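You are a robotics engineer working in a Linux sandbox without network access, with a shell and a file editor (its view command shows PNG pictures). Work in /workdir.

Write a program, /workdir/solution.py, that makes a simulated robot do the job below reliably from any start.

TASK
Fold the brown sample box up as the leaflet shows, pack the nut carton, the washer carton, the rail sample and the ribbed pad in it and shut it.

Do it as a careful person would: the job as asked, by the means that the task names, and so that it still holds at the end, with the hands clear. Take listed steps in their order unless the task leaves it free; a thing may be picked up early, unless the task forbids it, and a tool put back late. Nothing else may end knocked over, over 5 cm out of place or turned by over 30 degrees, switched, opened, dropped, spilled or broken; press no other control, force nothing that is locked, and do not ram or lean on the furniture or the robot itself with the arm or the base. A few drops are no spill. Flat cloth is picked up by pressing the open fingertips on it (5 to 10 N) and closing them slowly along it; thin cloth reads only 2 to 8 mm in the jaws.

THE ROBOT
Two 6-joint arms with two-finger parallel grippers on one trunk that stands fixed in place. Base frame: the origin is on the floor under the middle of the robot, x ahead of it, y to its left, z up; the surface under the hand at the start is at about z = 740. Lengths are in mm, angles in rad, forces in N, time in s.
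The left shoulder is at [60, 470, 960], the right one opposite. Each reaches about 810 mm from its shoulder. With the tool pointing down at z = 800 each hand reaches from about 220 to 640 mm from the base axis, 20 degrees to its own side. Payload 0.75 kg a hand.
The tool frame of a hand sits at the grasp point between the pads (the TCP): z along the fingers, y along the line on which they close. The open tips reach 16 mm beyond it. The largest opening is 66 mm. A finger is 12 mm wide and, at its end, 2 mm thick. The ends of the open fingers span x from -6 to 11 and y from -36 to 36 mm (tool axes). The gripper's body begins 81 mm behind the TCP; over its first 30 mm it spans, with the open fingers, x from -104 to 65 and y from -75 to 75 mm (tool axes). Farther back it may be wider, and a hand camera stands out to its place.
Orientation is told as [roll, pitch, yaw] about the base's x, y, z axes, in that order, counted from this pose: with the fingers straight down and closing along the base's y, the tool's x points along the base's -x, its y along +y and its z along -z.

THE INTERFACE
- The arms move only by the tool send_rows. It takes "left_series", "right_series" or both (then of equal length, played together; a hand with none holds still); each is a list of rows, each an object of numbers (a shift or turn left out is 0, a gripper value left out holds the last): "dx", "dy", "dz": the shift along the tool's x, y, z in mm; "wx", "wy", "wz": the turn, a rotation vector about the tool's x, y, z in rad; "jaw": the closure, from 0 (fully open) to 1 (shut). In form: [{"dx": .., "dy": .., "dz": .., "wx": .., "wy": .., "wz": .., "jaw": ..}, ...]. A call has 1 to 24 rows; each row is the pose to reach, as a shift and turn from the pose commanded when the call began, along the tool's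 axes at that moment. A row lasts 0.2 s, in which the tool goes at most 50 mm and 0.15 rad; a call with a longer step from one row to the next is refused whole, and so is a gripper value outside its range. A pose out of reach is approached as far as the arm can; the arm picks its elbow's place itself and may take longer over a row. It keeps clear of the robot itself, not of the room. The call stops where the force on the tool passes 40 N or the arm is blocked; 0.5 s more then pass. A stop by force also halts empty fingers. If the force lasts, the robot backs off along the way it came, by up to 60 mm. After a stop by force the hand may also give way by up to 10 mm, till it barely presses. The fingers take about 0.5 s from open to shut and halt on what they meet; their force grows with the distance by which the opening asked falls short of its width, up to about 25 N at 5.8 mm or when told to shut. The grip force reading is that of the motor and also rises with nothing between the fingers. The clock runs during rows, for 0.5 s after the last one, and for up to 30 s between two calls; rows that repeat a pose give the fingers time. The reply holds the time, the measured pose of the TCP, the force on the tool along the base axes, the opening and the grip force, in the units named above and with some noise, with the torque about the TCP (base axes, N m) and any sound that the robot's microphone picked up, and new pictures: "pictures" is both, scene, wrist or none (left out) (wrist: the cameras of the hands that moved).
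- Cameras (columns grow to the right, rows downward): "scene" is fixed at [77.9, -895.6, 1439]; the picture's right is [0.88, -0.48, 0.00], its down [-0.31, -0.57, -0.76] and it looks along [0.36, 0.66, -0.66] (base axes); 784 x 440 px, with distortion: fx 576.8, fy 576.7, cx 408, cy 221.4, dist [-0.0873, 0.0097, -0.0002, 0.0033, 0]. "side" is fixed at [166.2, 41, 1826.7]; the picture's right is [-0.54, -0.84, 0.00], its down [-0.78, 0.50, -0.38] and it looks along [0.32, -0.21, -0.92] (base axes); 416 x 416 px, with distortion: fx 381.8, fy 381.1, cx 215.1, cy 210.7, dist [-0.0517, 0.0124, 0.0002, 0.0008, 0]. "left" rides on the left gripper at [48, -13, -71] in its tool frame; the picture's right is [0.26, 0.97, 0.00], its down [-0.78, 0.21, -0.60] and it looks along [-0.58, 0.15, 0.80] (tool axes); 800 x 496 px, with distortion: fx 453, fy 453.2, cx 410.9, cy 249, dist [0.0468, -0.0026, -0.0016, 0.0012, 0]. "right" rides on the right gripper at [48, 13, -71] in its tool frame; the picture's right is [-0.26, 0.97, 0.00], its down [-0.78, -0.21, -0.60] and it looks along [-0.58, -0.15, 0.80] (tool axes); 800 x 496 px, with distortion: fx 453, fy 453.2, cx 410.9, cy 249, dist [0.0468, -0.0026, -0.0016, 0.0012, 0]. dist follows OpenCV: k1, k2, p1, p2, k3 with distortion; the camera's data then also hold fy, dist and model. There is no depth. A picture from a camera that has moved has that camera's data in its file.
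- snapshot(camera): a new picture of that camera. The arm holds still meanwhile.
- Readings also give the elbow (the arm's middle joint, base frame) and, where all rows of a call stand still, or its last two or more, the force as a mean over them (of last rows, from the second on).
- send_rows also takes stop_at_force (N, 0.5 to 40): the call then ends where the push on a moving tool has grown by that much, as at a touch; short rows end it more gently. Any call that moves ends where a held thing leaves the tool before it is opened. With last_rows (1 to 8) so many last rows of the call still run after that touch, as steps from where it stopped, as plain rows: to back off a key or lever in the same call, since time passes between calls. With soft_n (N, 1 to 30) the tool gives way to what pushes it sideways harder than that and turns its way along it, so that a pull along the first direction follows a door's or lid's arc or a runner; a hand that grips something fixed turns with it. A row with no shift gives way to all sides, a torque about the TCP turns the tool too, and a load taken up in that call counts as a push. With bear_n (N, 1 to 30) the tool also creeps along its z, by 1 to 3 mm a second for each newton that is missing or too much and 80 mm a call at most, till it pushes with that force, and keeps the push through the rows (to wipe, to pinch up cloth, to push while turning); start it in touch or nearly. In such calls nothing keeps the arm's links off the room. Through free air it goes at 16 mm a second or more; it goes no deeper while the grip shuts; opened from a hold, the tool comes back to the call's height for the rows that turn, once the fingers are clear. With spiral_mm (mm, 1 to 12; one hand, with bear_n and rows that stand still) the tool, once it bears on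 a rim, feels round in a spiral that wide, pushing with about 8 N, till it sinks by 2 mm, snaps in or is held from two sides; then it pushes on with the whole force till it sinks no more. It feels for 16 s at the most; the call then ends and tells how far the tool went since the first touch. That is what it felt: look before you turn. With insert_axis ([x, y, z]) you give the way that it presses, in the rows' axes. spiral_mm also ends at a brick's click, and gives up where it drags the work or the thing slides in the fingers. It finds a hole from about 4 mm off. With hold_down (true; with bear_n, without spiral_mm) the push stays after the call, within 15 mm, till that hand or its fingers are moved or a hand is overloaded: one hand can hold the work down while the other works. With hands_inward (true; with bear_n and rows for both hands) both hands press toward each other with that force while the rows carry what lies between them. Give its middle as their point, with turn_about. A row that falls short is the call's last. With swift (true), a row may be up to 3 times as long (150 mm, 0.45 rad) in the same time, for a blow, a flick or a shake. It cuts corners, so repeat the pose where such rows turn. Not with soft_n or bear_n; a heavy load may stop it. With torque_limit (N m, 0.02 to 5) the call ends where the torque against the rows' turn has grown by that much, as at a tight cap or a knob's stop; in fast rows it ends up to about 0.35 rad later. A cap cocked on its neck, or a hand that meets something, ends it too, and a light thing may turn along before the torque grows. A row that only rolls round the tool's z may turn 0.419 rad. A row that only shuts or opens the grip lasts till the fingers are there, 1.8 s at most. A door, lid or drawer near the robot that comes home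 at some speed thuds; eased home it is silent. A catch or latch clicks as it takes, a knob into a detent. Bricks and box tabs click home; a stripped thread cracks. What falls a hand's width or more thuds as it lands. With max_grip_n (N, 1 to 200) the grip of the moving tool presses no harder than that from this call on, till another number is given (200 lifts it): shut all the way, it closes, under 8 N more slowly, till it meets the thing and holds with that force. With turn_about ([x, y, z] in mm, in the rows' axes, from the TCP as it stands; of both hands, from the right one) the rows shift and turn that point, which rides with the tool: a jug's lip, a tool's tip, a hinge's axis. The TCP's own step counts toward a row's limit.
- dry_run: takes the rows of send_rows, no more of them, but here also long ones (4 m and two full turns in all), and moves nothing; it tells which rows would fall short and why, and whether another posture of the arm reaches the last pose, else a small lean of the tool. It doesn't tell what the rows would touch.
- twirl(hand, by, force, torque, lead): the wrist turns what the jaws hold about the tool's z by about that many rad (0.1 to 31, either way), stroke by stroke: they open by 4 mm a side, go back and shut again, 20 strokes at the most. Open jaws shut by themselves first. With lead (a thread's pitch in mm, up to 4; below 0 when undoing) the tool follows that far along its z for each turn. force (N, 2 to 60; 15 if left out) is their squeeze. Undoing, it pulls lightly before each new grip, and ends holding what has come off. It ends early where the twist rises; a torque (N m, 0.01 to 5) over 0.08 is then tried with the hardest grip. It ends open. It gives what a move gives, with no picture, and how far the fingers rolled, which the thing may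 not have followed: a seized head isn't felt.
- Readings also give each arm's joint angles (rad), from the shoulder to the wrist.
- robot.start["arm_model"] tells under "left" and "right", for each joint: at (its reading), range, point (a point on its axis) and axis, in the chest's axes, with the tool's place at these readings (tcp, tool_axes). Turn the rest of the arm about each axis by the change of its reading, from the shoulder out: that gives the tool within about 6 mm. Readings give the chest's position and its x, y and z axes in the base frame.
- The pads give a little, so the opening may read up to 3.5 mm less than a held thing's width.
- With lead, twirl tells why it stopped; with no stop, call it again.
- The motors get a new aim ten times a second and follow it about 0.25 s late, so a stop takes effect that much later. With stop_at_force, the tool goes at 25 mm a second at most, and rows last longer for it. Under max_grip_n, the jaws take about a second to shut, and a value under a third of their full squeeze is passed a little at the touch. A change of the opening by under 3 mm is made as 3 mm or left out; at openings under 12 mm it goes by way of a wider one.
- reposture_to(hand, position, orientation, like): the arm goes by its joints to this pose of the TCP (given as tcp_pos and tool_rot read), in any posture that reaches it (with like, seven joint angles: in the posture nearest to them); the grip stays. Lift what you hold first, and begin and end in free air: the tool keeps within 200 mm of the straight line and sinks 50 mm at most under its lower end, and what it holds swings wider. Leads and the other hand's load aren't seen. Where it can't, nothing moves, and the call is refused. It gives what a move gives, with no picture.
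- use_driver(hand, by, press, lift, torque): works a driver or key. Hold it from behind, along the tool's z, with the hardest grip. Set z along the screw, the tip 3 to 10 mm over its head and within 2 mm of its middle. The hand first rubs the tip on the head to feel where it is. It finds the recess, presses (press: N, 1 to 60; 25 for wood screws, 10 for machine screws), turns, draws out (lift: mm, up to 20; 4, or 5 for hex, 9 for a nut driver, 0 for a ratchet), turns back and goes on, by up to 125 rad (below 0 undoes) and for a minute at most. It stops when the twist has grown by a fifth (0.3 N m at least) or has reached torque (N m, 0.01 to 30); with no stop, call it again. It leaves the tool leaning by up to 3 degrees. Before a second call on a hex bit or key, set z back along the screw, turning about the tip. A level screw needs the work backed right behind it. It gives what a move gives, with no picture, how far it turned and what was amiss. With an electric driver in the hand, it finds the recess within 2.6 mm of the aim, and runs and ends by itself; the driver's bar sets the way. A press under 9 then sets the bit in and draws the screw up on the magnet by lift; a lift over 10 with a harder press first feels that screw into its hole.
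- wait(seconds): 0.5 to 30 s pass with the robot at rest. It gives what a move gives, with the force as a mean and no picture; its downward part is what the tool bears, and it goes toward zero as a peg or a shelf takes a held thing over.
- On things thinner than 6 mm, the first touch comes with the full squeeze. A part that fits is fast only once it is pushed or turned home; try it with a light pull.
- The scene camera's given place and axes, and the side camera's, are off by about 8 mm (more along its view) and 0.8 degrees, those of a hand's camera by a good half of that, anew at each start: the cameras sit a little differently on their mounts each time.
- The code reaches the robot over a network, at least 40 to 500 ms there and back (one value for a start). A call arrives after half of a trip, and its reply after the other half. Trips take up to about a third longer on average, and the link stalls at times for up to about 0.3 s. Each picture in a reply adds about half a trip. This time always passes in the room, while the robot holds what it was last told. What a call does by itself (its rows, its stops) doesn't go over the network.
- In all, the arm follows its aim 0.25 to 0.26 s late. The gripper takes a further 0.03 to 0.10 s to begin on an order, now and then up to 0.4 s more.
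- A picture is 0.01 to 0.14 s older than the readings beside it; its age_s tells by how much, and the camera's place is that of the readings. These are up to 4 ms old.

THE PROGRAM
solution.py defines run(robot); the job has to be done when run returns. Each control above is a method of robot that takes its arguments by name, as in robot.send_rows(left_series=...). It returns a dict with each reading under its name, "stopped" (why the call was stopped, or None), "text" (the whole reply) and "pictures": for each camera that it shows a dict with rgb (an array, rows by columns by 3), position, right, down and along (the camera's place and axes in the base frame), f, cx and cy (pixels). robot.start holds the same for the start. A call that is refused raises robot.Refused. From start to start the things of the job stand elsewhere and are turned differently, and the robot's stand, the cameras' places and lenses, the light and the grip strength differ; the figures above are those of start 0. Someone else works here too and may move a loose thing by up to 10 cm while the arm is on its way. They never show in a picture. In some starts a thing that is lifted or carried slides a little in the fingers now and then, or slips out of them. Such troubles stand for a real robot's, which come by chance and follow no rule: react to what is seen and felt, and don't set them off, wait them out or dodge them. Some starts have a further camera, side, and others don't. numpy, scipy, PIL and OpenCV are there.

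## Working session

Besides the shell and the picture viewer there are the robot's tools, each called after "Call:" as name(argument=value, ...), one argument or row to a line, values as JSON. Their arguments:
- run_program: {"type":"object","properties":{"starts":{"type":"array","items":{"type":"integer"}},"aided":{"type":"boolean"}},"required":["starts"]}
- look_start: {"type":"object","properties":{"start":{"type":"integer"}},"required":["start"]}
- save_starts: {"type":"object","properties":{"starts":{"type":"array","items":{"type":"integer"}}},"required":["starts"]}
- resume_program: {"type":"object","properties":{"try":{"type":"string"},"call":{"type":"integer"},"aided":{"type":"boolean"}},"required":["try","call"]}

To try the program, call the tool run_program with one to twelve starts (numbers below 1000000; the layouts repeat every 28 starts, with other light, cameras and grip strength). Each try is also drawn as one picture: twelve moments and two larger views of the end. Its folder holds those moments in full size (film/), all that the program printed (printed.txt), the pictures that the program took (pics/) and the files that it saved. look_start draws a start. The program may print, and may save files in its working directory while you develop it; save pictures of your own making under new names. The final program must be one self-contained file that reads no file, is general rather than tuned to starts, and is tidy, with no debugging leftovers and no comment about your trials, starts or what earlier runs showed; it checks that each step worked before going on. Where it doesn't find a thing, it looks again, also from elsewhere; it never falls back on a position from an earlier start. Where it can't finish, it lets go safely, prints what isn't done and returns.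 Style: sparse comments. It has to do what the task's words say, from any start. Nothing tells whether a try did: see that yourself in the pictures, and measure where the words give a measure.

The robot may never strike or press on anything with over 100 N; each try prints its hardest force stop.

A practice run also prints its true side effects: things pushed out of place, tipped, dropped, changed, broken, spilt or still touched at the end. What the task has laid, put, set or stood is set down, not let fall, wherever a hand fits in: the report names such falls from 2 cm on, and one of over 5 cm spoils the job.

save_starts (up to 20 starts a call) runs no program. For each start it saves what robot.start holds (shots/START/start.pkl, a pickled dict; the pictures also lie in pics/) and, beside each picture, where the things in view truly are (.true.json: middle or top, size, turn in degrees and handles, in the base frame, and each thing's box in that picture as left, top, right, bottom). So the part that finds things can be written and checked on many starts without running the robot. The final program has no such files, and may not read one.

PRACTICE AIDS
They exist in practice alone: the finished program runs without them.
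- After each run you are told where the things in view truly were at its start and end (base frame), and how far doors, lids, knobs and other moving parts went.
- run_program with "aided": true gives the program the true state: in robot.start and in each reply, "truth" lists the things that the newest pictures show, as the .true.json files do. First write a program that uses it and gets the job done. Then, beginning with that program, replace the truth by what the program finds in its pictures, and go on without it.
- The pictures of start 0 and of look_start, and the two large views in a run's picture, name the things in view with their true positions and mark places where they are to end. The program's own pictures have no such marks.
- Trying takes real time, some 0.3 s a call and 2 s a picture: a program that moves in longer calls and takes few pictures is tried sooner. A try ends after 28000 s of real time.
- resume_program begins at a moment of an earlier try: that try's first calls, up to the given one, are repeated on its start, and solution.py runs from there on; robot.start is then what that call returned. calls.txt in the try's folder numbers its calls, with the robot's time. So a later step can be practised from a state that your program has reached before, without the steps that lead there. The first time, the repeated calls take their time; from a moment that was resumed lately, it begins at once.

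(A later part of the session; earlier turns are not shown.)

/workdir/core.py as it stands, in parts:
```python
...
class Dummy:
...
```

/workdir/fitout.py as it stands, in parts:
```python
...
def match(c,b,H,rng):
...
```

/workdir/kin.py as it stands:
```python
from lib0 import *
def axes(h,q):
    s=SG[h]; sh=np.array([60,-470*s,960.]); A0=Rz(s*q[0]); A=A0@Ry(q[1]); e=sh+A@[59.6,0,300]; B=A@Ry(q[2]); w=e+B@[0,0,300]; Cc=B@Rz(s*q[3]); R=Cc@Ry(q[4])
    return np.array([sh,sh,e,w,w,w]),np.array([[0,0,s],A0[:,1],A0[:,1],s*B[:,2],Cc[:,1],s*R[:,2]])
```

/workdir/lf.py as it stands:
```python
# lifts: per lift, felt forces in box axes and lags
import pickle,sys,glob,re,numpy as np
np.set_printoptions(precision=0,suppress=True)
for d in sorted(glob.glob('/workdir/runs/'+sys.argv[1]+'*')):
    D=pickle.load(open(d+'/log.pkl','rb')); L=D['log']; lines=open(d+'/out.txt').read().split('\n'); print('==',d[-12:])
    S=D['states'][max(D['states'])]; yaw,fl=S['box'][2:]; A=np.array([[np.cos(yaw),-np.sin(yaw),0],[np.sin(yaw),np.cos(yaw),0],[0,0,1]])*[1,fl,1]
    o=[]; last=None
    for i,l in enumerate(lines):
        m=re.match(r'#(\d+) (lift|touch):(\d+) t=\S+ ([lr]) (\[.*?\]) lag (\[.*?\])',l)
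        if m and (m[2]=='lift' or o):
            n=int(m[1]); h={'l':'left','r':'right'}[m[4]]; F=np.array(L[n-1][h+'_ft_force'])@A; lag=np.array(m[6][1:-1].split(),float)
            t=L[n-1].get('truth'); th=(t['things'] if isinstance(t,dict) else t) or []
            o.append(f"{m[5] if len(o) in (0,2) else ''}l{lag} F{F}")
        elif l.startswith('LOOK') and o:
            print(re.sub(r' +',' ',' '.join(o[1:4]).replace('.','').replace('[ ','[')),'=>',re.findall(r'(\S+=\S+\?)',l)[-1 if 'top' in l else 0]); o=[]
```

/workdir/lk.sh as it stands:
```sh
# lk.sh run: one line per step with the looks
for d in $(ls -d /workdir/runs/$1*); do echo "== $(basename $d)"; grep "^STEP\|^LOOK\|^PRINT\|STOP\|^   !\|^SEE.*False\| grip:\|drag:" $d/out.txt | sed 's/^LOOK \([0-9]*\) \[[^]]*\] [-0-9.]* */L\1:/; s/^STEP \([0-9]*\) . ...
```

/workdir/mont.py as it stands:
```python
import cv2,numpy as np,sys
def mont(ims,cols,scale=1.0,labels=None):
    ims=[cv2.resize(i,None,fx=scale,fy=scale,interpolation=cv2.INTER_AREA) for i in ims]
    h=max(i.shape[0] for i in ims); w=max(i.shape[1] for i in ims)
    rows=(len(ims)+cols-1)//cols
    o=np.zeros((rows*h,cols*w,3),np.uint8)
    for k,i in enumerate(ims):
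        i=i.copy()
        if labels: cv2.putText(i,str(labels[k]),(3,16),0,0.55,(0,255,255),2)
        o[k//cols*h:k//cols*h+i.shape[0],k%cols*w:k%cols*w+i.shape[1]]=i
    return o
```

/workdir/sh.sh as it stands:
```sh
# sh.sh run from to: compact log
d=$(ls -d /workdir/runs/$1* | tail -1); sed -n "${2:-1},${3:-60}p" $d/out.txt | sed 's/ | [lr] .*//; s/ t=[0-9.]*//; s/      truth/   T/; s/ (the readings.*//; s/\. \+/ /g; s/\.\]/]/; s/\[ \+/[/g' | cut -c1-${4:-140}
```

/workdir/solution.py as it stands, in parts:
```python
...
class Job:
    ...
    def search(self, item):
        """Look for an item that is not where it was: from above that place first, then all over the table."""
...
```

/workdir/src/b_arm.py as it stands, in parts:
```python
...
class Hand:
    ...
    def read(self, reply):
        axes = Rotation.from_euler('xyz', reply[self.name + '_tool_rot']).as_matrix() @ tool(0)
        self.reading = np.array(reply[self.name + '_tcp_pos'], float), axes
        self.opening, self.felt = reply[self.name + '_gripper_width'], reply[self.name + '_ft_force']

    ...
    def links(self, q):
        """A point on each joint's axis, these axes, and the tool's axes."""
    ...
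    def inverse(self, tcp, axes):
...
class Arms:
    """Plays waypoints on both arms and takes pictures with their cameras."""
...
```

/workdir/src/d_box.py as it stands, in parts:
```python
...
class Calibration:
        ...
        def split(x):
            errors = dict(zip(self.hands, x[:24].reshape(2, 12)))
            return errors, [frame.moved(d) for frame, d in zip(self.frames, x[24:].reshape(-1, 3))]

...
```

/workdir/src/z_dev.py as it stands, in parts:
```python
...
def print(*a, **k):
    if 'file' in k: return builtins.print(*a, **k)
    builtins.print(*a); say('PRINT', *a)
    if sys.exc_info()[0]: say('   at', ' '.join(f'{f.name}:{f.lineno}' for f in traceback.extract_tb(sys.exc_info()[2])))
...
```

```bash
cd /workdir; sh lk.sh 057 330 | grep -v "^S0\|^S\(7\|8\|9\|10\) g g g L[0-9]*: $\|^$"; python3 lf.py 057_start137 | head -8
```

```text
== 057_start112
S1 G g g D d d d 
S2 L108: L116:side1=31/28? L123:side1=87/85? fe1=-6/-6? be1=-6/-6? STOP stopped in row 1 (right hand): the arm was blocked (hand on something outside); th PRINT fold the sides up: stopped in row 1 (right hand): the arm was blocked (hand on somet L143:side-1=0/0? L151:side-1=2/1? L159:side-1=10/9? L167:side-1=44/43? L174:side-1=8
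S3 L183:fe-1=92/91? L192:fe1=84/82? L200: L209:be-1=88/88? L218:be1=90/90? 
S4 L226:fw=0/0? top=1/-0? L234:fw=0/1? top=0/-1? L242:fw=0/0? top=22/21? L252:fw=52/52? top=62/57? heard: click, click L266:fw=108/90? 
S5 L274: L282:wing1=22/21? L289:wing1=88/87? L297:wing-1=2/1? L306:wing-1=2/0? L315:wing-1=1/0? L324:wing-1=5/0? L333:wing-1=1/0? L342:wing-1=1/0? L351:wing-1=1/0? L360:wing-1=0/0? PRINT crease the wings and the flap: the wing does not stay folded L375:be-1=87/79 L383:wing-1=1/0? L392:be-1=87/94 wing-1=0/0? L401:be-1=87/96 wing-
== 057_start113
S1 G g g D d d d 
S2 L109: L117:side1=34/31? L124:side1=86/84? fe1=-3/-2? be1=-2/-2? L132:side-1=40/38? L139:side-1=86/86? fe-1=-11/-11? be-1=-10/-11? 
S3 L148:fe-1=92/90? L157:fe1=84/83? L165: L174:be-1=90/89? L183:be1=90/91? 
S4 L191:fw=0/0? top=0/-0? L199:fw=0/0? top=8/7? L207:fw=0/0? top=14/13? L219:fw=50/49? top=68/57? in=0/12 heard: click, click L233:fw=108/90? 
S5 L241: L249:wing1=33/31? L256:wing1=96/94? L264:wing-1=39/38? L271:wing-1=97/95? L279:flap=41/42? L285:flap=60/60? 
S6 L294: L305:bw=35/37? lid=6/16? L309: 
S11 L386: L411:bw=90/89? lid=92/93? PRINT done 1110.7 
== 057_start114
S1 g g g D D d d 
S2 L100: L108:side1=32/31? L115:side1=86/85? fe1=-8/-6? be1=-6/-6? L123:side-1=32/30? L130:side-1=87/87? fe-1=-12/-12? be-1=-12/-12? 
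S3 L139:fe-1=90/89? L148:fe1=84/82? L156: L165:be-1=88/88? L174:be1=90/90? 
S4 L182:fw=0/0? top=1/-0? L190:fw=0/0? top=12/12? L200:fw=62/52? top=64/57? in=0/11 heard: click, click L214:fw=90/90? 
S5 L222: L230:wing1=39/36? L237:wing1=96/94? L245:wing-1=39/39? L252:wing-1=94/94? L260:flap=34/37? L266:flap=55/56? 
S6 L275: L286:bw=33/36? lid=5/15? L290: 
S11 L367: L392:bw=88/88? lid=94/94? PRINT done 863.0 
== 057_start130
S1 g g g d d d d 
S2 L76: L84:side1=33/31? L91:side1=86/85? fe1=-5/-5? be1=-4/-5? L99:side-1=36/33? L106:side-1=87/86? fe-1=-11/-10? be-1=-10/-10? 
S3 L115:fe-1=92/90? L124:fe1=88/85? L132: L141:be-1=90/90? L150:be1=92/91? 
S4 L158:fw=0/0? top=2/0? L166:fw=0/0? top=18/16? L176:fw=49/50? top=66/57? in=0/11 STOP stopped in row 3 (right hand): the held thing left the tool; the commanded pose is STOP stopped in row 1 (right hand): the held thing left the tool; the commanded pose is STOP stopped in row 3 (right hand): the held thing left the tool; the c
S5 L205: L213:wing1=32/29? L220:wing1=94/92? L228:wing-1=41/40? L235:wing-1=97/95? L243:flap=40/42? L249:flap=55/56? 
S6 L258: L269:bw=38/36? lid=0/16? L273: 
S11 L350: L375:bw=87/88? lid=94/94? PRINT done 884.0 
== 057_start137
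S1 G g g d d d d 
S2 L96: L104:side1=37/33? L111:side1=87/85? fe1=-8/-6? be1=-7/-6? right hand out of reach, approached as far as the arm can: row 5 (row 5: the arm would mee L119:side-1=3/0? right hand out of reach, approached as far as the arm can: row 9 (row 9: the arm would mee right hand out of reach, approached as far as the arm can: row 2 
== 057_start138
S1 g g g D D d d 
S2 L100: L108:side1=34/31? L115:side1=86/85? fe1=-5/-5? be1=-4/-5? STOP stopped in row 1 (right hand): the arm was blocked (hand on something outside); th PRINT fold the sides up: stopped in row 1 (right hand): the arm was blocked (hand on somet L135:side-1=0/0? L143:side-1=33/31? L150:side-1=88/87? fe-1=-13/-13? be-1=-13/-13? 
S3 L159:fe-1=92/91? L168:fe1=84/83? L176: L185:be-1=90/90? L194:be1=90/90? 
S4 L202:fw=0/0? top=1/-0? L210:fw=0/0? top=17/15? L220:fw=109/52? top=-40/56? in=0/12 heard: click, click L234:fw=87/90? 
S5 L242: L250:wing1=40/37? L257:wing1=96/94? L265:wing-1=39/38? L272:wing-1=93/92? L280:flap=38/37? L286:flap=58/57? 
S6 L295: L306:bw=36/36? lid=0/15? L310: 
S11 L392: L417:bw=88/87? lid=83/85? PRINT shut the lid: the lid does not stay shut L424: L430:bw=89/88? lid=96/95? PRINT done 923.3 
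== 057_start137
l[1 -0 0] F[-3 -2 9] [145 -5 1]l[-0 2 5] F[24 7 -5] l[-7 2 4] F[17 8 3] => side1=37/33?
l[2 1 0] F[1 3 5] [-145 -5 -1]l[0 2 2] F[-21 -2 13] l[-25 4 -1] F[-1 -1 -5] => side-1=3/0?
l[-58 15 54] F[-0 2 4] [-145 -5 -1]l[16 -1 56] F[0 -0 3] l[-15 0 48] F[-0 -2 -6] => side-1=3/0?
l[-59 14 54] F[-1 1 3] [-145 -5 -1]l[20 -4 56] F[-0 1 2] l[-16 -2 45] F[-1 -2 -5] => side-1=4/0?
l[-61 16 54] F[-1 1 4] [-145 -5 -1]l[24 -6 55] F[1 3 2] l[-18 -2 44] F[1 -2 -2] => side-1=5/0?
l[-60 16 54] F[-0 2 4] [-145 -5 -1]l[25 -5 56] F[0 3 3] l[-18 -2 44] F[1 1 -3] => side-1=4/0?
l[-59 14 54] F[-0 -0 4] [-145 -5 -1]l[25 -7 55] F[-2 -5 3] l[-17 -2 43] F[0 -2 -4] => side-1=4/0?
```

```bash
cd /workdir; sh sh.sh 057_start137 1 2000 330 | awk '/LOOK 111/{f=1} f' | head -22; echo; sh sh.sh 057_start112 1 2000 200 | awk '/LOOK 123/{f=1} f' | head -26
```

```text
LOOK 111 [408.6 -43.1] -10.1 side1=87/85? front ear1=-8/-6? back ear1=-7/-6?
#112 lift:1275 r [-151 -5 11] lag [1.6 1.2 0.9] w65.6
#113 touch:894 r [-149 -5 1] lag [2.1 0.9 0 ] w65.6
#114 lift:1277 r [-145 -5 -1] lag [0.4 2.4 2.4] w66.2
#115 lift:1279 r [-122 -5 42] lag [-25.1   3.6  -0.9] w65.6
   ! right hand out of reach, approached as far as the arm can: row 5 (row 5: the arm would meet the robot's body; short by 11.0 mm and 0.017 rad)
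   T box [406, -46, 742] -10/0
#116 lift:1280 r [-152 -5 37] lag [-50.2  15.3   6 ] w65.3
#117 rise:886 r [290 -27 71] lag [-51.2  24.4   4.7] w65.6
#118 look:962 r [-70 -175 165] lag [-40.7  20.5   2.7] w65.6
LOOK 119 [409.3 -40.6] -9.8 side-1=3/0?
   ! right hand out of reach, approached as far as the arm can: row 9 (row 9: the arm would meet the robot's body; short by 18.0 mm and 0.0 rad)
#120 lift:1275 r [-151 -5 11] lag [-55.5  15.1  44 ] w65.6
   ! right hand out of reach, approached as far as the arm can: row 2 (row 2: the arm would meet the robot's body; short by 4.0 mm and 0.0 rad)
#121 touch:894 r [-149 -5 1] lag [-57.5  14.9  53.7] w65.6
#122 lift:1277 r [-145 -5 -1] lag [16 -1.1 55.9] w65.6
#123 lift:1279 r [-119 -5 43] lag [-15.2   0.4  47.5] w65.6
#124 lift:1280 r [-152 -5 38] lag [-58 15.5  54.7] w65.6
#125 rise:886 r [291 -25 71] lag [-55.4  24.9  54.3] w65.6
#126 look:962 r [-70 -175 165] lag [-42.4  16.6  52.4] w65.6
LOOK 127 [408.8 -41.2] -9.8 side-1=3/0?
#128 lift:1275 r [-151 -5 11] lag [-57.9  13.7  55.5] w65.6

LOOK 123 [403.5 -39.5] -8.1 side1=87/85? front ear1=-6/-6? back ear1=-6/-6?
#124 lift:1275 r [-151 -5 11] lag [2.5  0.6 -2 ] w66.0
#125 touch:894 r [-149 -5 1] lag [1.5 0.5 0.8] w66.0
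   T box [410, -36, 741] -8/0
#126 lift:1277 r [-145 -5 2] lag [0 -0.2  0.5] w66.0
   STOP stopped in row 1 (right hand): the arm was blocked (hand on something outside); the commanded pose i
   T box [411, -36, 741] -7/0
#127 lift:1279 r [-145 -5 1] lag [0 0 0.] w65.6
PRINT fold the sides up: stopped in row 1 (right hand): the arm was blocked (hand on something outside); the commanded pose is now the measured one
   at attempt:1531 fold_sides:1326 fold:1306 lift:1279 move:881 wrapper:1597 move:278
#129 bear_down:890 l [404 -18 6] lag [-0 -0.1 -0.5] w20.1
#130 let_go:1521 r [291 -27 7] lag [0.3 0 0.6] w66.0
#131 let_go:1525 r [281 -36 66] lag [0.3 -1.3  0 ] w66.0
#132 rise:886 r [281 -36 131] lag [0 -1.3 -1.5] w66.0
   T box [411, -37, 741] -7/0
#133 let_go:1521 l [404 -18 6] lag [-0.5 -1.7  0.8] w20.1
   T box [410, -36, 742] -7/0
#134 let_go:1525 l [409 13 59] lag [-0.5 -0.5  1.3] w20.1
#135 rise:886 l [409 13 132] lag [-0.9  0.8  0.1] w20.1
#136 rise:886 l [409 13 134] lag [-1 1.1  0.3] w20.1
#137 rise:886 r [281 -36 132] lag [0.2 -0.9  0.1] w66.0
#138 hold_floor:1318 r [-20 -160 210] lag [0.3 -2.7 -1.4] w66.0
#139 hold:1262 l [-0 22 12] lag [-2 -2.3  2.1] w20.1
   T box [410, -36, 741] -7/0
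#140 hold:1263 l [-0 22 5] lag [-1.7 -1.9  0 ] w20.1
#141 bear_down:890 l [407 -18 5] lag [-2.2 -1.9 -0.3] w19.7
```

```bash
cd /workdir; cat > dev.py <<'E'
# offset between command and reading after calls
import pickle,sys,glob,re,numpy as np
from scipy.spatial.transform import Rotation as Ro
T0=np.diag([-1.,1,-1]); out=[]
for pre in sys.argv[1:]:
  for d in sorted(glob.glob('/workdir/runs/'+pre+'*')):
    L=pickle.load(open(d+'/log.pkl','rb'))['log']; by={int(m[1]):m[2] for m in re.finditer(r'#(\d+) (\S+)',open(d+'/out.txt').read())}
    for n in range(1,len(L)-1):
        r,nx=L[n-1],L[n]
        if r.get('call')!='send_rows' or 'sent' not in nx: continue
        for h in ('left','right'):
            p,R=nx['sent'][h]; e=p-np.array(r[h+'_tcp_pos']); a=np.linalg.norm(Ro.from_matrix((Ro.from_euler('xyz',r[h+'_tool_rot']).as_matrix()@T0).T@R).as_rotvec())
            out.append((np.linalg.norm(e),a,d[-8:],n,h[0],by.get(n,''),bool(nx.get('stopped')),r[h+'_ft_force']))
        if 'out of reach' in nx['text']: break
out.sort(reverse=True)
for o in out[:14]: print('%.0f %.2f'%o[:2],*o[2:])
print([('%.0f %.2f'%o[:2],o[2],o[3],o[5]) for o in out if o[6] and o[0]>12])
E
python3 dev.py 056 057; python3 - <<'E'
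import pickle
L=pickle.load(open('/workdir/runs/057_start137/log.pkl','rb'))['log']
for n in (114,115,116): print(n,[l[:260] for l in L[n-1]['text'].split('\n') if not l.startswith(('left','chest','time','right_t','right_g','right_e'))])
E
```

```text
83 0.16 start113 259 r lift:1277 False [22.6, 15.4, 18.0]
83 0.16 start113 260 r lift:1279 False [16.9, 8.4, 20.6]
83 0.16 start130 223 r lift:1277 False [20.9, 13.4, 18.9]
82 0.16 start130 224 r lift:1279 False [16.6, 8.1, 20.4]
82 0.16 start138 260 r lift:1277 False [8.3, -2.5, 22.2]
82 0.16 start138 261 r lift:1279 False [7.6, -1.7, 23.3]
82 0.10 start138 245 r lift:1277 False [0.8, 15.1, 22.2]
82 0.10 start138 246 r lift:1279 False [-2.0, 12.7, 22.8]
80 0.16 start132 267 r lift:1280 False [5.2, -5.4, 22.3]
79 0.15 start132 266 r lift:1278 False [2.6, -5.6, 21.3]
79 0.09 start130 209 r lift:1279 False [-10.3, -1.1, 25.8]
78 0.09 start130 208 r lift:1277 False [-16.5, -7.7, 27.0]
78 0.15 start118 237 l lift:1280 False [5.6, 4.4, 20.7]
78 0.15 start118 236 l lift:1278 False [5.0, 6.1, 20.2]
[('70 0.09', 'start112', 126, 'lift:1277'), ('67 0.09', 'start138', 118, 'lift:1277'), ('57 0.12', 'start138', 118, 'lift:1277'), ('57 0.12', 'start112', 126, 'lift:1277'), ('42 0.08', 'start130', 184, 'roll_front:1384'), ('42 0.08', 'start130', 181, 'roll_front:1384')]
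114 ['right_ft_force: [-21.5, 1.6, 12.9]', 'right_joint angles: [1.131, 0.67, 0.0, 1.639, -0.202, 0.635, -0.152]', "right joints allow a turn about the tool's z of: [3.142, -2.793]"]
115 ['right_ft_force: [-0.9, -0.8, -5.2]', 'right_joint angles: [1.131, 0.597, 0.0, 1.611, -0.157, 0.75, -0.225]', "right joints allow a turn about the tool's z of: [3.316, -2.793]"]
116 ['right_ft_force: [5.3, 11.3, -4.9]', 'right_joint angles: [1.234, 0.583, 0.0, 1.63, -0.129, 0.735, -0.154]', "right hand out of reach, approached as far as the arm can: row 5 (row 5: the arm would meet the robot's body; short by 11.0 mm and 0.017 rad)", "right joints allow a turn about the tool's z of: [3.142, -2.793]"]
```

```bash
cd /workdir; cat > dev.py <<'E'
# offset between command and reading after calls, for the hand that moves next
from core import *
T0=np.diag([-1.,1,-1]); out=[]; A=Arms(Dummy(0))
for pre in sys.argv[1:]:
  for d in sorted(glob.glob('/workdir/runs/'+pre+'*')):
    L=pickle.load(open(d+'/log.pkl','rb'))['log']; by={int(m[1]):(m[2],m[3]) for m in re.finditer(r'#(\d+) (\S+) t=\S+ ([lr])',open(d+'/out.txt').read())}
    for n in range(1,len(L)-1):
        r,nx=L[n-1],L[n]
        if 'out of reach' in nx.get('text',''): break
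        if r.get('call')!='send_rows' or 'sent' not in nx or n not in by: continue
        h=A.left if by[n][1]=='l' else A.right; p,R=nx['sent'][h.name]; h.read(r); dq=h.inverse(p,R)-h.inverse(*h.reading)
        out.append((norm(p-h.reading[0]),d[-8:],n,by[n],bool(nx.get('stopped')),dq.round(3),r[h.name+'_ft_force']))
out.sort(key=lambda o:-o[0]); np.set_printoptions(precision=3)
for o in [o for o in out if o[3][0][:4] not in ('bear','hold')][:22]: print('%.0f'%o[0],o[1],o[2],*o[3],'STOP'*o[4],*o[5:])
E
python3 dev.py 056 057
```

```text
71 start137 114 lift:1277 r  [-0.13   0.013 -0.01  -0.053 -0.005 -0.015] [-21.5, 1.6, 12.9]
71 start113 127 lift:1277 r  [-0.129  0.008 -0.008 -0.048 -0.019 -0.011] [-25.7, -8.5, 11.7]
70 start112 126 lift:1277 r STOP [-0.13   0.008 -0.007 -0.046 -0.014 -0.019] [-24.7, -6.1, 15.5]
70 start112 154 lift:1277 r  [-0.129  0.016 -0.022 -0.042 -0.015 -0.027] [-24.6, -9.6, 13.2]
69 start112 146 lift:1277 r  [-0.128  0.017 -0.017 -0.044 -0.014 -0.021] [-22.9, -7.1, 11.0]
68 start113 112 lift:1277 r  [ 0.1   -0.026  0.035  0.039  0.007  0.006] [31.0, 9.0, -5.6]
68 start137 99 lift:1277 r  [ 0.102 -0.014  0.015  0.031  0.023  0.013] [24.5, 2.6, -4.7]
68 start112 111 lift:1277 r  [ 0.097 -0.024  0.031  0.041  0.009 -0.002] [11.4, -6.0, -2.1]
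68 start112 162 lift:1277 r  [-0.124  0.016 -0.029 -0.04  -0.014 -0.025] [-25.1, -7.9, 16.2]
67 start138 118 lift:1277 r STOP [-0.127  0.012 -0.011 -0.043 -0.011 -0.018] [-22.7, -2.7, 11.9]
66 start123 151 lift:1278 r  [ 0.097 -0.021  0.022  0.038  0.02   0.007] [29.7, 7.8, -6.6]
66 start130 94 lift:1277 r  [-0.123  0.009 -0.009 -0.045 -0.013 -0.014] [-25.1, -7.8, 7.8]
66 start138 138 lift:1277 r  [-0.122  0.014 -0.013 -0.054 -0.012 -0.006] [-25.6, -10.3, 9.9]
66 start114 103 lift:1277 r  [ 0.098 -0.017  0.019  0.032  0.018  0.012] [31.7, 8.8, -6.2]
65 start130 79 lift:1277 r  [ 0.096 -0.019  0.02   0.032  0.018  0.011] [29.5, 6.0, -7.1]
65 start118 99 lift:1278 l  [ 0.098 -0.023  0.03   0.031  0.012  0.009] [30.6, -6.8, -6.8]
64 start138 103 lift:1277 r  [ 0.093 -0.027  0.039  0.043  0.007  0.005] [27.6, 8.5, -6.9]
64 start131 112 lift:1278 l  [ 0.095 -0.016  0.022  0.031  0.02   0.011] [31.6, -8.6, -3.9]
64 start114 118 lift:1277 r  [-0.122  0.012 -0.013 -0.042 -0.017 -0.019] [-23.8, -4.4, 12.0]
63 start112 526 lift:1277 l  [ 0.1    0.008 -0.022  0.06  -0.015  0.005] [-4.5, 21.8, 4.9]
63 start132 105 lift:1278 r  [ 0.091 -0.023  0.025  0.035  0.017  0.007] [26.6, 6.3, -6.1]
58 start123 166 lift:1278 r  [-0.111  0.002 -0.006 -0.036 -0.015  0.   ] [-21.7, -6.9, 4.9]
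```

```bash
cd /workdir; sh sh.sh 057_start112 1 2000 150 | awk '/STEP 5/{f=1} f' | sed -n '5,62p' | grep -v "rise:\|look:"; python3 lf.py 057_start112 | sed -n 2,14p
```

```text
#269 crease_lid:1428 l [20 240 212] lag [-0.7 -0.4  1.1] w66.0
#270 hold:1262 r [-0 146 13] lag [-0.4 -1.2  1.9] w58.1
#271 hold:1263 r [-0 146 6] lag [0.7 -0.5  1.4] w57.8
   T box [439, -33, 742] 4/0
#272 bear_down:890 r [423 118 6] lag [-0.8 -4.1  1.9] w57.5
   T box [438, -33, 742] 4/0
LOOK 274 [431.1 -34.8] 3.6 
#275 lift:1275 l [138 188 12] lag [-1.7  0.1  0.5] w66.0
#276 touch:894 l [136 188 2] lag [-2.6 -0.5 -0.9] w66.0
   T box [442, -35, 742] 5/0
#277 lift:1277 l [132 188 -0] lag [-1.7  0.8  2.1] w66.0
   T box [445, -36, 742] 8/0, right lid wing=49
#278 lift:1279 l [113 188 35] lag [-2.9  5.5 -3.1] w66.0
   T right lid wing=21
#279 lift:1280 l [139 188 31] lag [-2.2 -1.2  1.5] w66.0
LOOK 282 [438.3 -38.4] 7.8 wing1=22/21?
#283 bend:1289 l [139 218 26] lag [-0.8 -2.2  2.3] w66.0
   T box [447, -34, 742] 10/0, right lid wing=45
#284 bend:1290 l [111 218 25] lag [4 4.4 1.2] w66.0
   T right lid wing=142
#285 bend:1291 l [65 218 15] lag [1.9 0.3 2.9] w66.0
   T right lid wing=147
   T right lid wing=87
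#287 bend:1295 l [122 218 80] lag [-2.3 -1.2  1.4] w66.0
LOOK 289 [441.1 -36.6] 9.9 wing1=88/87?
#290 lift:1275 l [-138 188 12] lag [-0.6  1.3  1.9] w66.0
#291 touch:894 l [-136 188 2] lag [-0.6 -1.2  1.1] w66.0
   T box [446, -35, 742] 10/0
#292 lift:1277 l [-132 188 2] lag [-3 -0.6  1.1] w66.0
   T box [433, -37, 742] 4/0
#293 lift:1279 l [-102 188 41] lag [15.3  9.3 -1 ] w66.0
   T box [433, -36, 742] 4/0
#294 lift:1280 l [-139 188 35] lag [0.1  0.7 -0.9] w66.0
   T box [433, -35, 742] 4/0
LOOK 297 [426.2 -37.4] 3.1 wing-1=2/1?
#298 lift:1275 l [-138 188 12] lag [-0.8  2.9 -0.1] w66.0
#299 touch:894 l [-136 188 2] lag [1.9 -1.2  0.9] w66.0
   T box [434, -36, 741] 3/0
#300 lift:1277 l [-132 188 0] lag [-0.2 -0.6  2.5] w66.0
   T box [418, -38, 742] -4/0
#302 lift:1279 l [-99 188 41] lag [11.3  9.9 -3.6] w66.0
   T box [419, -38, 742] -4/0
#303 lift:1280 l [-139 188 35] lag [-0.4  0.8 -0.1] w66.0
LOOK 306 [411.6 -39.4] -4.1 wing-1=2/0?
#307 lift:1275 l [-138 188 12] lag [-2.2 -0.2 -0.4] w66.0
#308 touch:894 l [-136 188 2] lag [-1.4 -1.3  0.5] w66.0
   T box [418, -38, 741] -4/0
#309 lift:1277 l [-132 188 1] lag [0.7 1.4 1.3] w66.0
   T box [397, -39, 742] -11/0
   T box [396, -39, 742] -11/0
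l[3 -2 1] F[0 1 12] [145 -5 2]l[-1 1 3] F[7 11 -2] l[-2 0 1] F[-4 20 4] => side1=31/28?
l[2 0 1] F[1 -2 13] [-145 -5 2]l[0 -0 0] F[ 3 -25 16] l[0 0 0] F[0 -0 1] => side-1=0/0?
l[1 -1 1] F[7 -4 5] [-145 -5 -1]l[1 -1 3] F[ 4 -24 11] l[40 -22 -5] F[-0 -0 -7] => side-1=2/1?
l[-2 -2 1] F[5 -5 10] [-145 -5 1]l[2 -3 2] F[ 7 -26 13] l[37 -25 -6] F[-0 -1 -6] => side-1=10/9?
l[-0 -2 0] F[10 -8 9] [-145 -5 0]l[3 -4 2] F[ 5 -26 16] l[22 -22 -8] F[ 9 -11 3] => side-1=44/43?
l[-2 -2 0] F[5 -8 11] [ -0 -176 0]l[-2 2 1] F[21 -11 10] l[-14 26 6] F[-1 1 -6] => top=0/-1?
l[-1 -2 1] F[4 -2 9] [ -0 -176 -0]l[-2 2 2] F[24 -11 9] l[-2 12 10] F[7 -1 -1] => top=22/21?
l[-3 -0 -1] F[0 1 3] [132 188 -0]l[-2 1 2] F[4 22 -7] l[-3 6 -3] F[5 16 -2] => wing1=22/21?
l[-1 -1 1] F[-5 -3 9] [-132 188 2]l[-3 -1 1] F[-4 -19 12] l[15 9 -1] F[-1 -3 -2] => wing-1=2/1?
l[2 -1 1] F[-2 -3 4] [-132 188 0]l[-0 -1 2] F[-9 -22 14] l[11 10 -4] F[-4 -6 3] => wing-1=2/0?
l[-1 -1 0] F[-5 -5 7] [-132 188 1]l[1 1 1] F[-10 -22 12] l[7 12 -4] F[-4 -6 3] => wing-1=1/0?
l[1 -1 1] F[-1 -2 4] [-132 188 0]l[14 9 3] F[-8 -13 9] l[4 10 -6] F[-4 -7 2] => wing-1=5/0?
l[-1 -1 0] F[-5 -4 4] [-132 188 0]l[11 7 3] F[-10 -15 7] l[2 10 -6] F[-5 -6 2] => wing-1=1/0?
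```

```bash
cd /workdir; cat > kf2.py <<'E'
from core import *
A=Arms(Dummy(0)); np.set_printoptions(precision=2)
for pre in sys.argv[1:]:
  for d in sorted(glob.glob('/workdir/runs/'+pre+'*')):
    L=pickle.load(open(d+'/log.pkl','rb'))['log']; X={'left':[],'right':[]}
    for n in range(1,len(L)-1):
        r,nx=L[n-1],L[n]
        if 'out of reach' in nx.get('text','') or (d.endswith('137') and n>113): break
        if r.get('call')!='send_rows' or 'sent' not in nx or r['stopped']: continue
        for h in A.hands:
            h.read(r); q=h.inverse(*h.reading); dq=h.inverse(*nx['sent'][h.name])-q; P,S,_=h.links(q)
            tau=np.cross(S,h.reading[0]-P)@np.array(r[h.name+'_ft_force'])/1000+S@np.array(r[h.name+'_torque'])
            X[h.name].append(np.r_[dq,-tau])
    o=[]
    for k,x in X.items():
        x=np.array(x); K=[np.polyfit(x[:,j],x[:,6+j],1) for j in range(6)]
        o.append(k[0]+' K '+' '.join('%.0f'%a[0] for a in K)+' sd '+' '.join('%.2f'%np.std(x[:,6+j]-np.polyval(K[j],x[:,j])) for j in range(6)))
    print(d[-8:],' | '.join(o))
E
python3 kf2.py 056 057; cat kfit.py | head -30 | cut -c1-220
```

```text
start118 l K 71 229 187 34 77 6 sd 0.43 2.09 1.86 0.56 1.18 0.08 | r K 65 234 205 58 99 7 sd 0.61 2.24 1.52 0.61 1.21 0.08
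start123 l K 64 231 205 60 88 3 sd 0.56 1.90 1.70 0.45 1.04 0.07 | r K 75 229 192 27 88 6 sd 0.43 2.33 1.67 0.58 1.27 0.09
start131 l K 71 233 197 50 66 6 sd 0.45 2.25 1.56 0.54 1.26 0.08 | r K 69 231 218 61 118 4 sd 0.62 2.10 1.33 0.53 1.26 0.06
start132 l K 71 232 205 68 123 5 sd 0.68 1.98 1.60 0.52 1.15 0.07 | r K 69 231 253 53 102 8 sd 0.45 2.18 1.59 0.47 1.22 0.08
start112 l K 69 224 245 52 101 4 sd 0.81 2.61 2.00 0.58 1.74 0.07 | r K 70 213 179 44 70 12 sd 0.52 1.75 2.51 0.49 1.15 0.15
start113 l K 66 232 218 62 107 9 sd 0.58 1.98 2.00 0.47 1.13 0.08 | r K 76 232 174 41 94 9 sd 0.48 2.52 2.03 0.56 1.40 0.10
start114 l K 72 226 201 47 104 7 sd 0.55 2.09 1.41 0.60 1.21 0.09 | r K 72 235 250 54 73 8 sd 0.41 2.19 1.44 0.50 1.34 0.08
start130 l K 69 249 201 62 112 6 sd 0.58 2.29 1.51 0.62 1.21 0.07 | r K 76 232 198 49 74 8 sd 0.47 2.26 2.02 0.50 1.31 0.08
start137 l K 79 261 220 35 75 3 sd 0.60 2.32 1.51 0.79 1.18 0.07 | r K 86 114 207 30 81 3 sd 0.38 1.33 1.35 0.20 1.23 0.05
start138 l K 68 230 222 53 113 8 sd 0.54 1.95 1.41 0.56 1.13 0.09 | r K 70 236 198 42 70 8 sd 0.47 2.40 1.56 0.54 1.36 0.08
from kin import *
import sys
np.set_printoptions(precision=2,suppress=True,linewidth=200)
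L=pickle.load(open(sys.argv[1]+'/log.pkl','rb')); h=sys.argv[2]
for l in L:
    if l['tag']!=sys.argv[3]: continue
    q=ik(h,*pose(l,h)); qc=ik(h,*l['C'][h]); o,a=axes(h,q); p,R=pose(l,h); F=np.array(l.get(h+'_mean force',l[h+'_ft_force']))
    t=p+16*R[:,2]
    print('dq',(q-qc)*1e3,'tau',np.array([np.cross(a[j],(t-o[j])/1e3)@F for j in range(6)]),F,l[h+'_torque'])
```

```bash
cd /workdir; cat > drift.py <<'E'
# where the box moved, by calling line
import sys,glob,re
for d in sorted(glob.glob('/workdir/runs/'+sys.argv[1]+'*')):
    L=open(d+'/out.txt').read().split('\n'); last=None; pend=None; o=[]; step=0
    for l in L:
        if l.startswith('STEP'): step=int(l.split()[1])
        m=re.search(r'truth.*box \[(-?\d+), (-?\d+), \d+\] (-?\d+)',l)
        if m: pend=tuple(map(int,m.groups()))
        m=re.match(r'#(\d+) (\w+):(\d+)',l)
        if m and pend:
            if last and step>1:
                dx=[a-b for a,b in zip(pend,last)]; dx[2]=(dx[2]+180)%360-180
                if max(abs(dx[0]),abs(dx[1]))>=int(sys.argv[2]) or abs(dx[2])>=int(sys.argv[2])*.6: o.append(f'{m[1]} {m[2]}:{m[3][1:]} {dx[0]},{dx[1]},{dx[2]}°')
            last,pend=pend,None
    print(d[-8:],' | '.join(o)[:520])
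E
python3 drift.py 057 5; python3 drift.py 056 5; grep -n "" solution.py | sed -n '1355,1400p' | cut -c1-110 | grep "move\|def "
```

```text
start112 147 lift:279 8,4,4° | 155 lift:279 11,4,5° | 163 lift:279 5,2,2° | 272 bear_down:90 1,-5,0° | 278 lift:279 3,-1,3° | 293 lift:279 -13,-2,-6° | 302 lift:279 -16,-2,-7° | 311 lift:279 -22,-1,-7° | 318 lift:277 -16,-4,-9° | 320 lift:279 -7,4,0° | 327 lift:277 -16,-2,-7° | 329 lift:279 -6,2,-1° | 336 lift:277 -12,0,-6° | 338 lift:279 -8,4,0° | 345 lift:277 -11,2,-5° | 354 lift:277 -12,2,-5° | 365 let_go:521 11,3,-2° | 378 lift:277 -30,13,-5° | 440 lift:277 0,2,-3° | 499 lift:277 1,5,-3°
start113 128 lift:279 7,3,3°
start114 119 lift:279 8,4,3°
start130 95 lift:279 7,2,2°
start137 132 lift:280 8,4,0° | 193 lift:277 -14,-7,0° | 203 lift:280 5,0,0° | 259 let_go:521 5,3,0° | 272 lift:277 -14,-7,0° | 351 lift:277 -13,-5,-1° | 417 let_go:521 5,2,1°
start138 139 lift:279 6,2,2° | 403 tuck_lid:484 8,10,1° | 404 tuck_lid:485 -5,7,1° | 405 tuck_lid:486 7,-4,0° | 414 shut:502 -8,11,-2°
start118 244 bend:292 3,5,2° | 390 tuck_lid:492 -3,5,1°
start123 
start131 258 lift:280 -5,0,2° | 265 bend:292 4,6,3° | 412 tuck_lid:492 -3,5,0°
start132 274 bend:292 2,-5,-3° | 448 tuck_lid:492 -3,-7,-1°
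1357:    def raise_front(self):
1360:        self.move({hand: [Way((0, -190, 80), tool(0, 0, -30), OPEN, NO_FORCE, -1), Way((0, -188, 12), too
1362:        self.move({hand: [Way((0, -185, 4) + shift, force=NO_FORCE), Way((0, -163, 4) + shift)]}, step=8)
1364:        self.move({hand: [arc(hinge, -V, a, r, 2) for a, r in steps], holder: [self.bracing(holder, -2 * 
1365:        self.move({hand: [Way((0, -69, 71), force=(0, 7, -3)), Way((0, -60, 65), force=(0, 7, -6))],
1369:        self.move({hand: [Way((0, v, z), tool(0, 0, -lean), force=-press * Z) for v, z, lean, press in st
1372:        self.move({hand: [Way((0, -60, 55), force=NO_FORCE), Way((0, -70, 68)), Way((0, -100, 68)), Way((
1375:    def roll_front(self):
1378:        self.move({hand: [Way((0, -165, 75), tool(0, 0, -45), OPEN, NO_FORCE, -1), Way((0, -135, 25))]})
1380:        self.move({hand: [arc(hinge, -V, a, r, push)._replace(axes=tool(0, 0, -lean)) for a, r, lean, pus
1384:            self.move({hand: [Way((0, -79, z), tool(0, 0, -lean), width, (0, push, -press))]}, step=4, tw
1386:    def latch_front(self):
1390:            self.move({hand: [Way((0, -79, 9), tool(0), min(hand.opening + 8, 34), -2 * Z, -1)],
1392:            self.move({hand: [Way((0, -73, 13), width=10, force=2 * Z, finger=0), Way((0, -73, 16), width
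1395:                self.move({hand: [Way()]}, hold=2, max_grip_n=5)
1396:                self.move({hand: [Way((0, -74, 11), tool(0, 0, lean), force=-4 * Z)]}, step=2, twist=0.05
1399:        self.move({hand: [Way(width=30, force=NO_FORCE)], holder: [self.bracing(holder, 0)]}, hold=2, max
```

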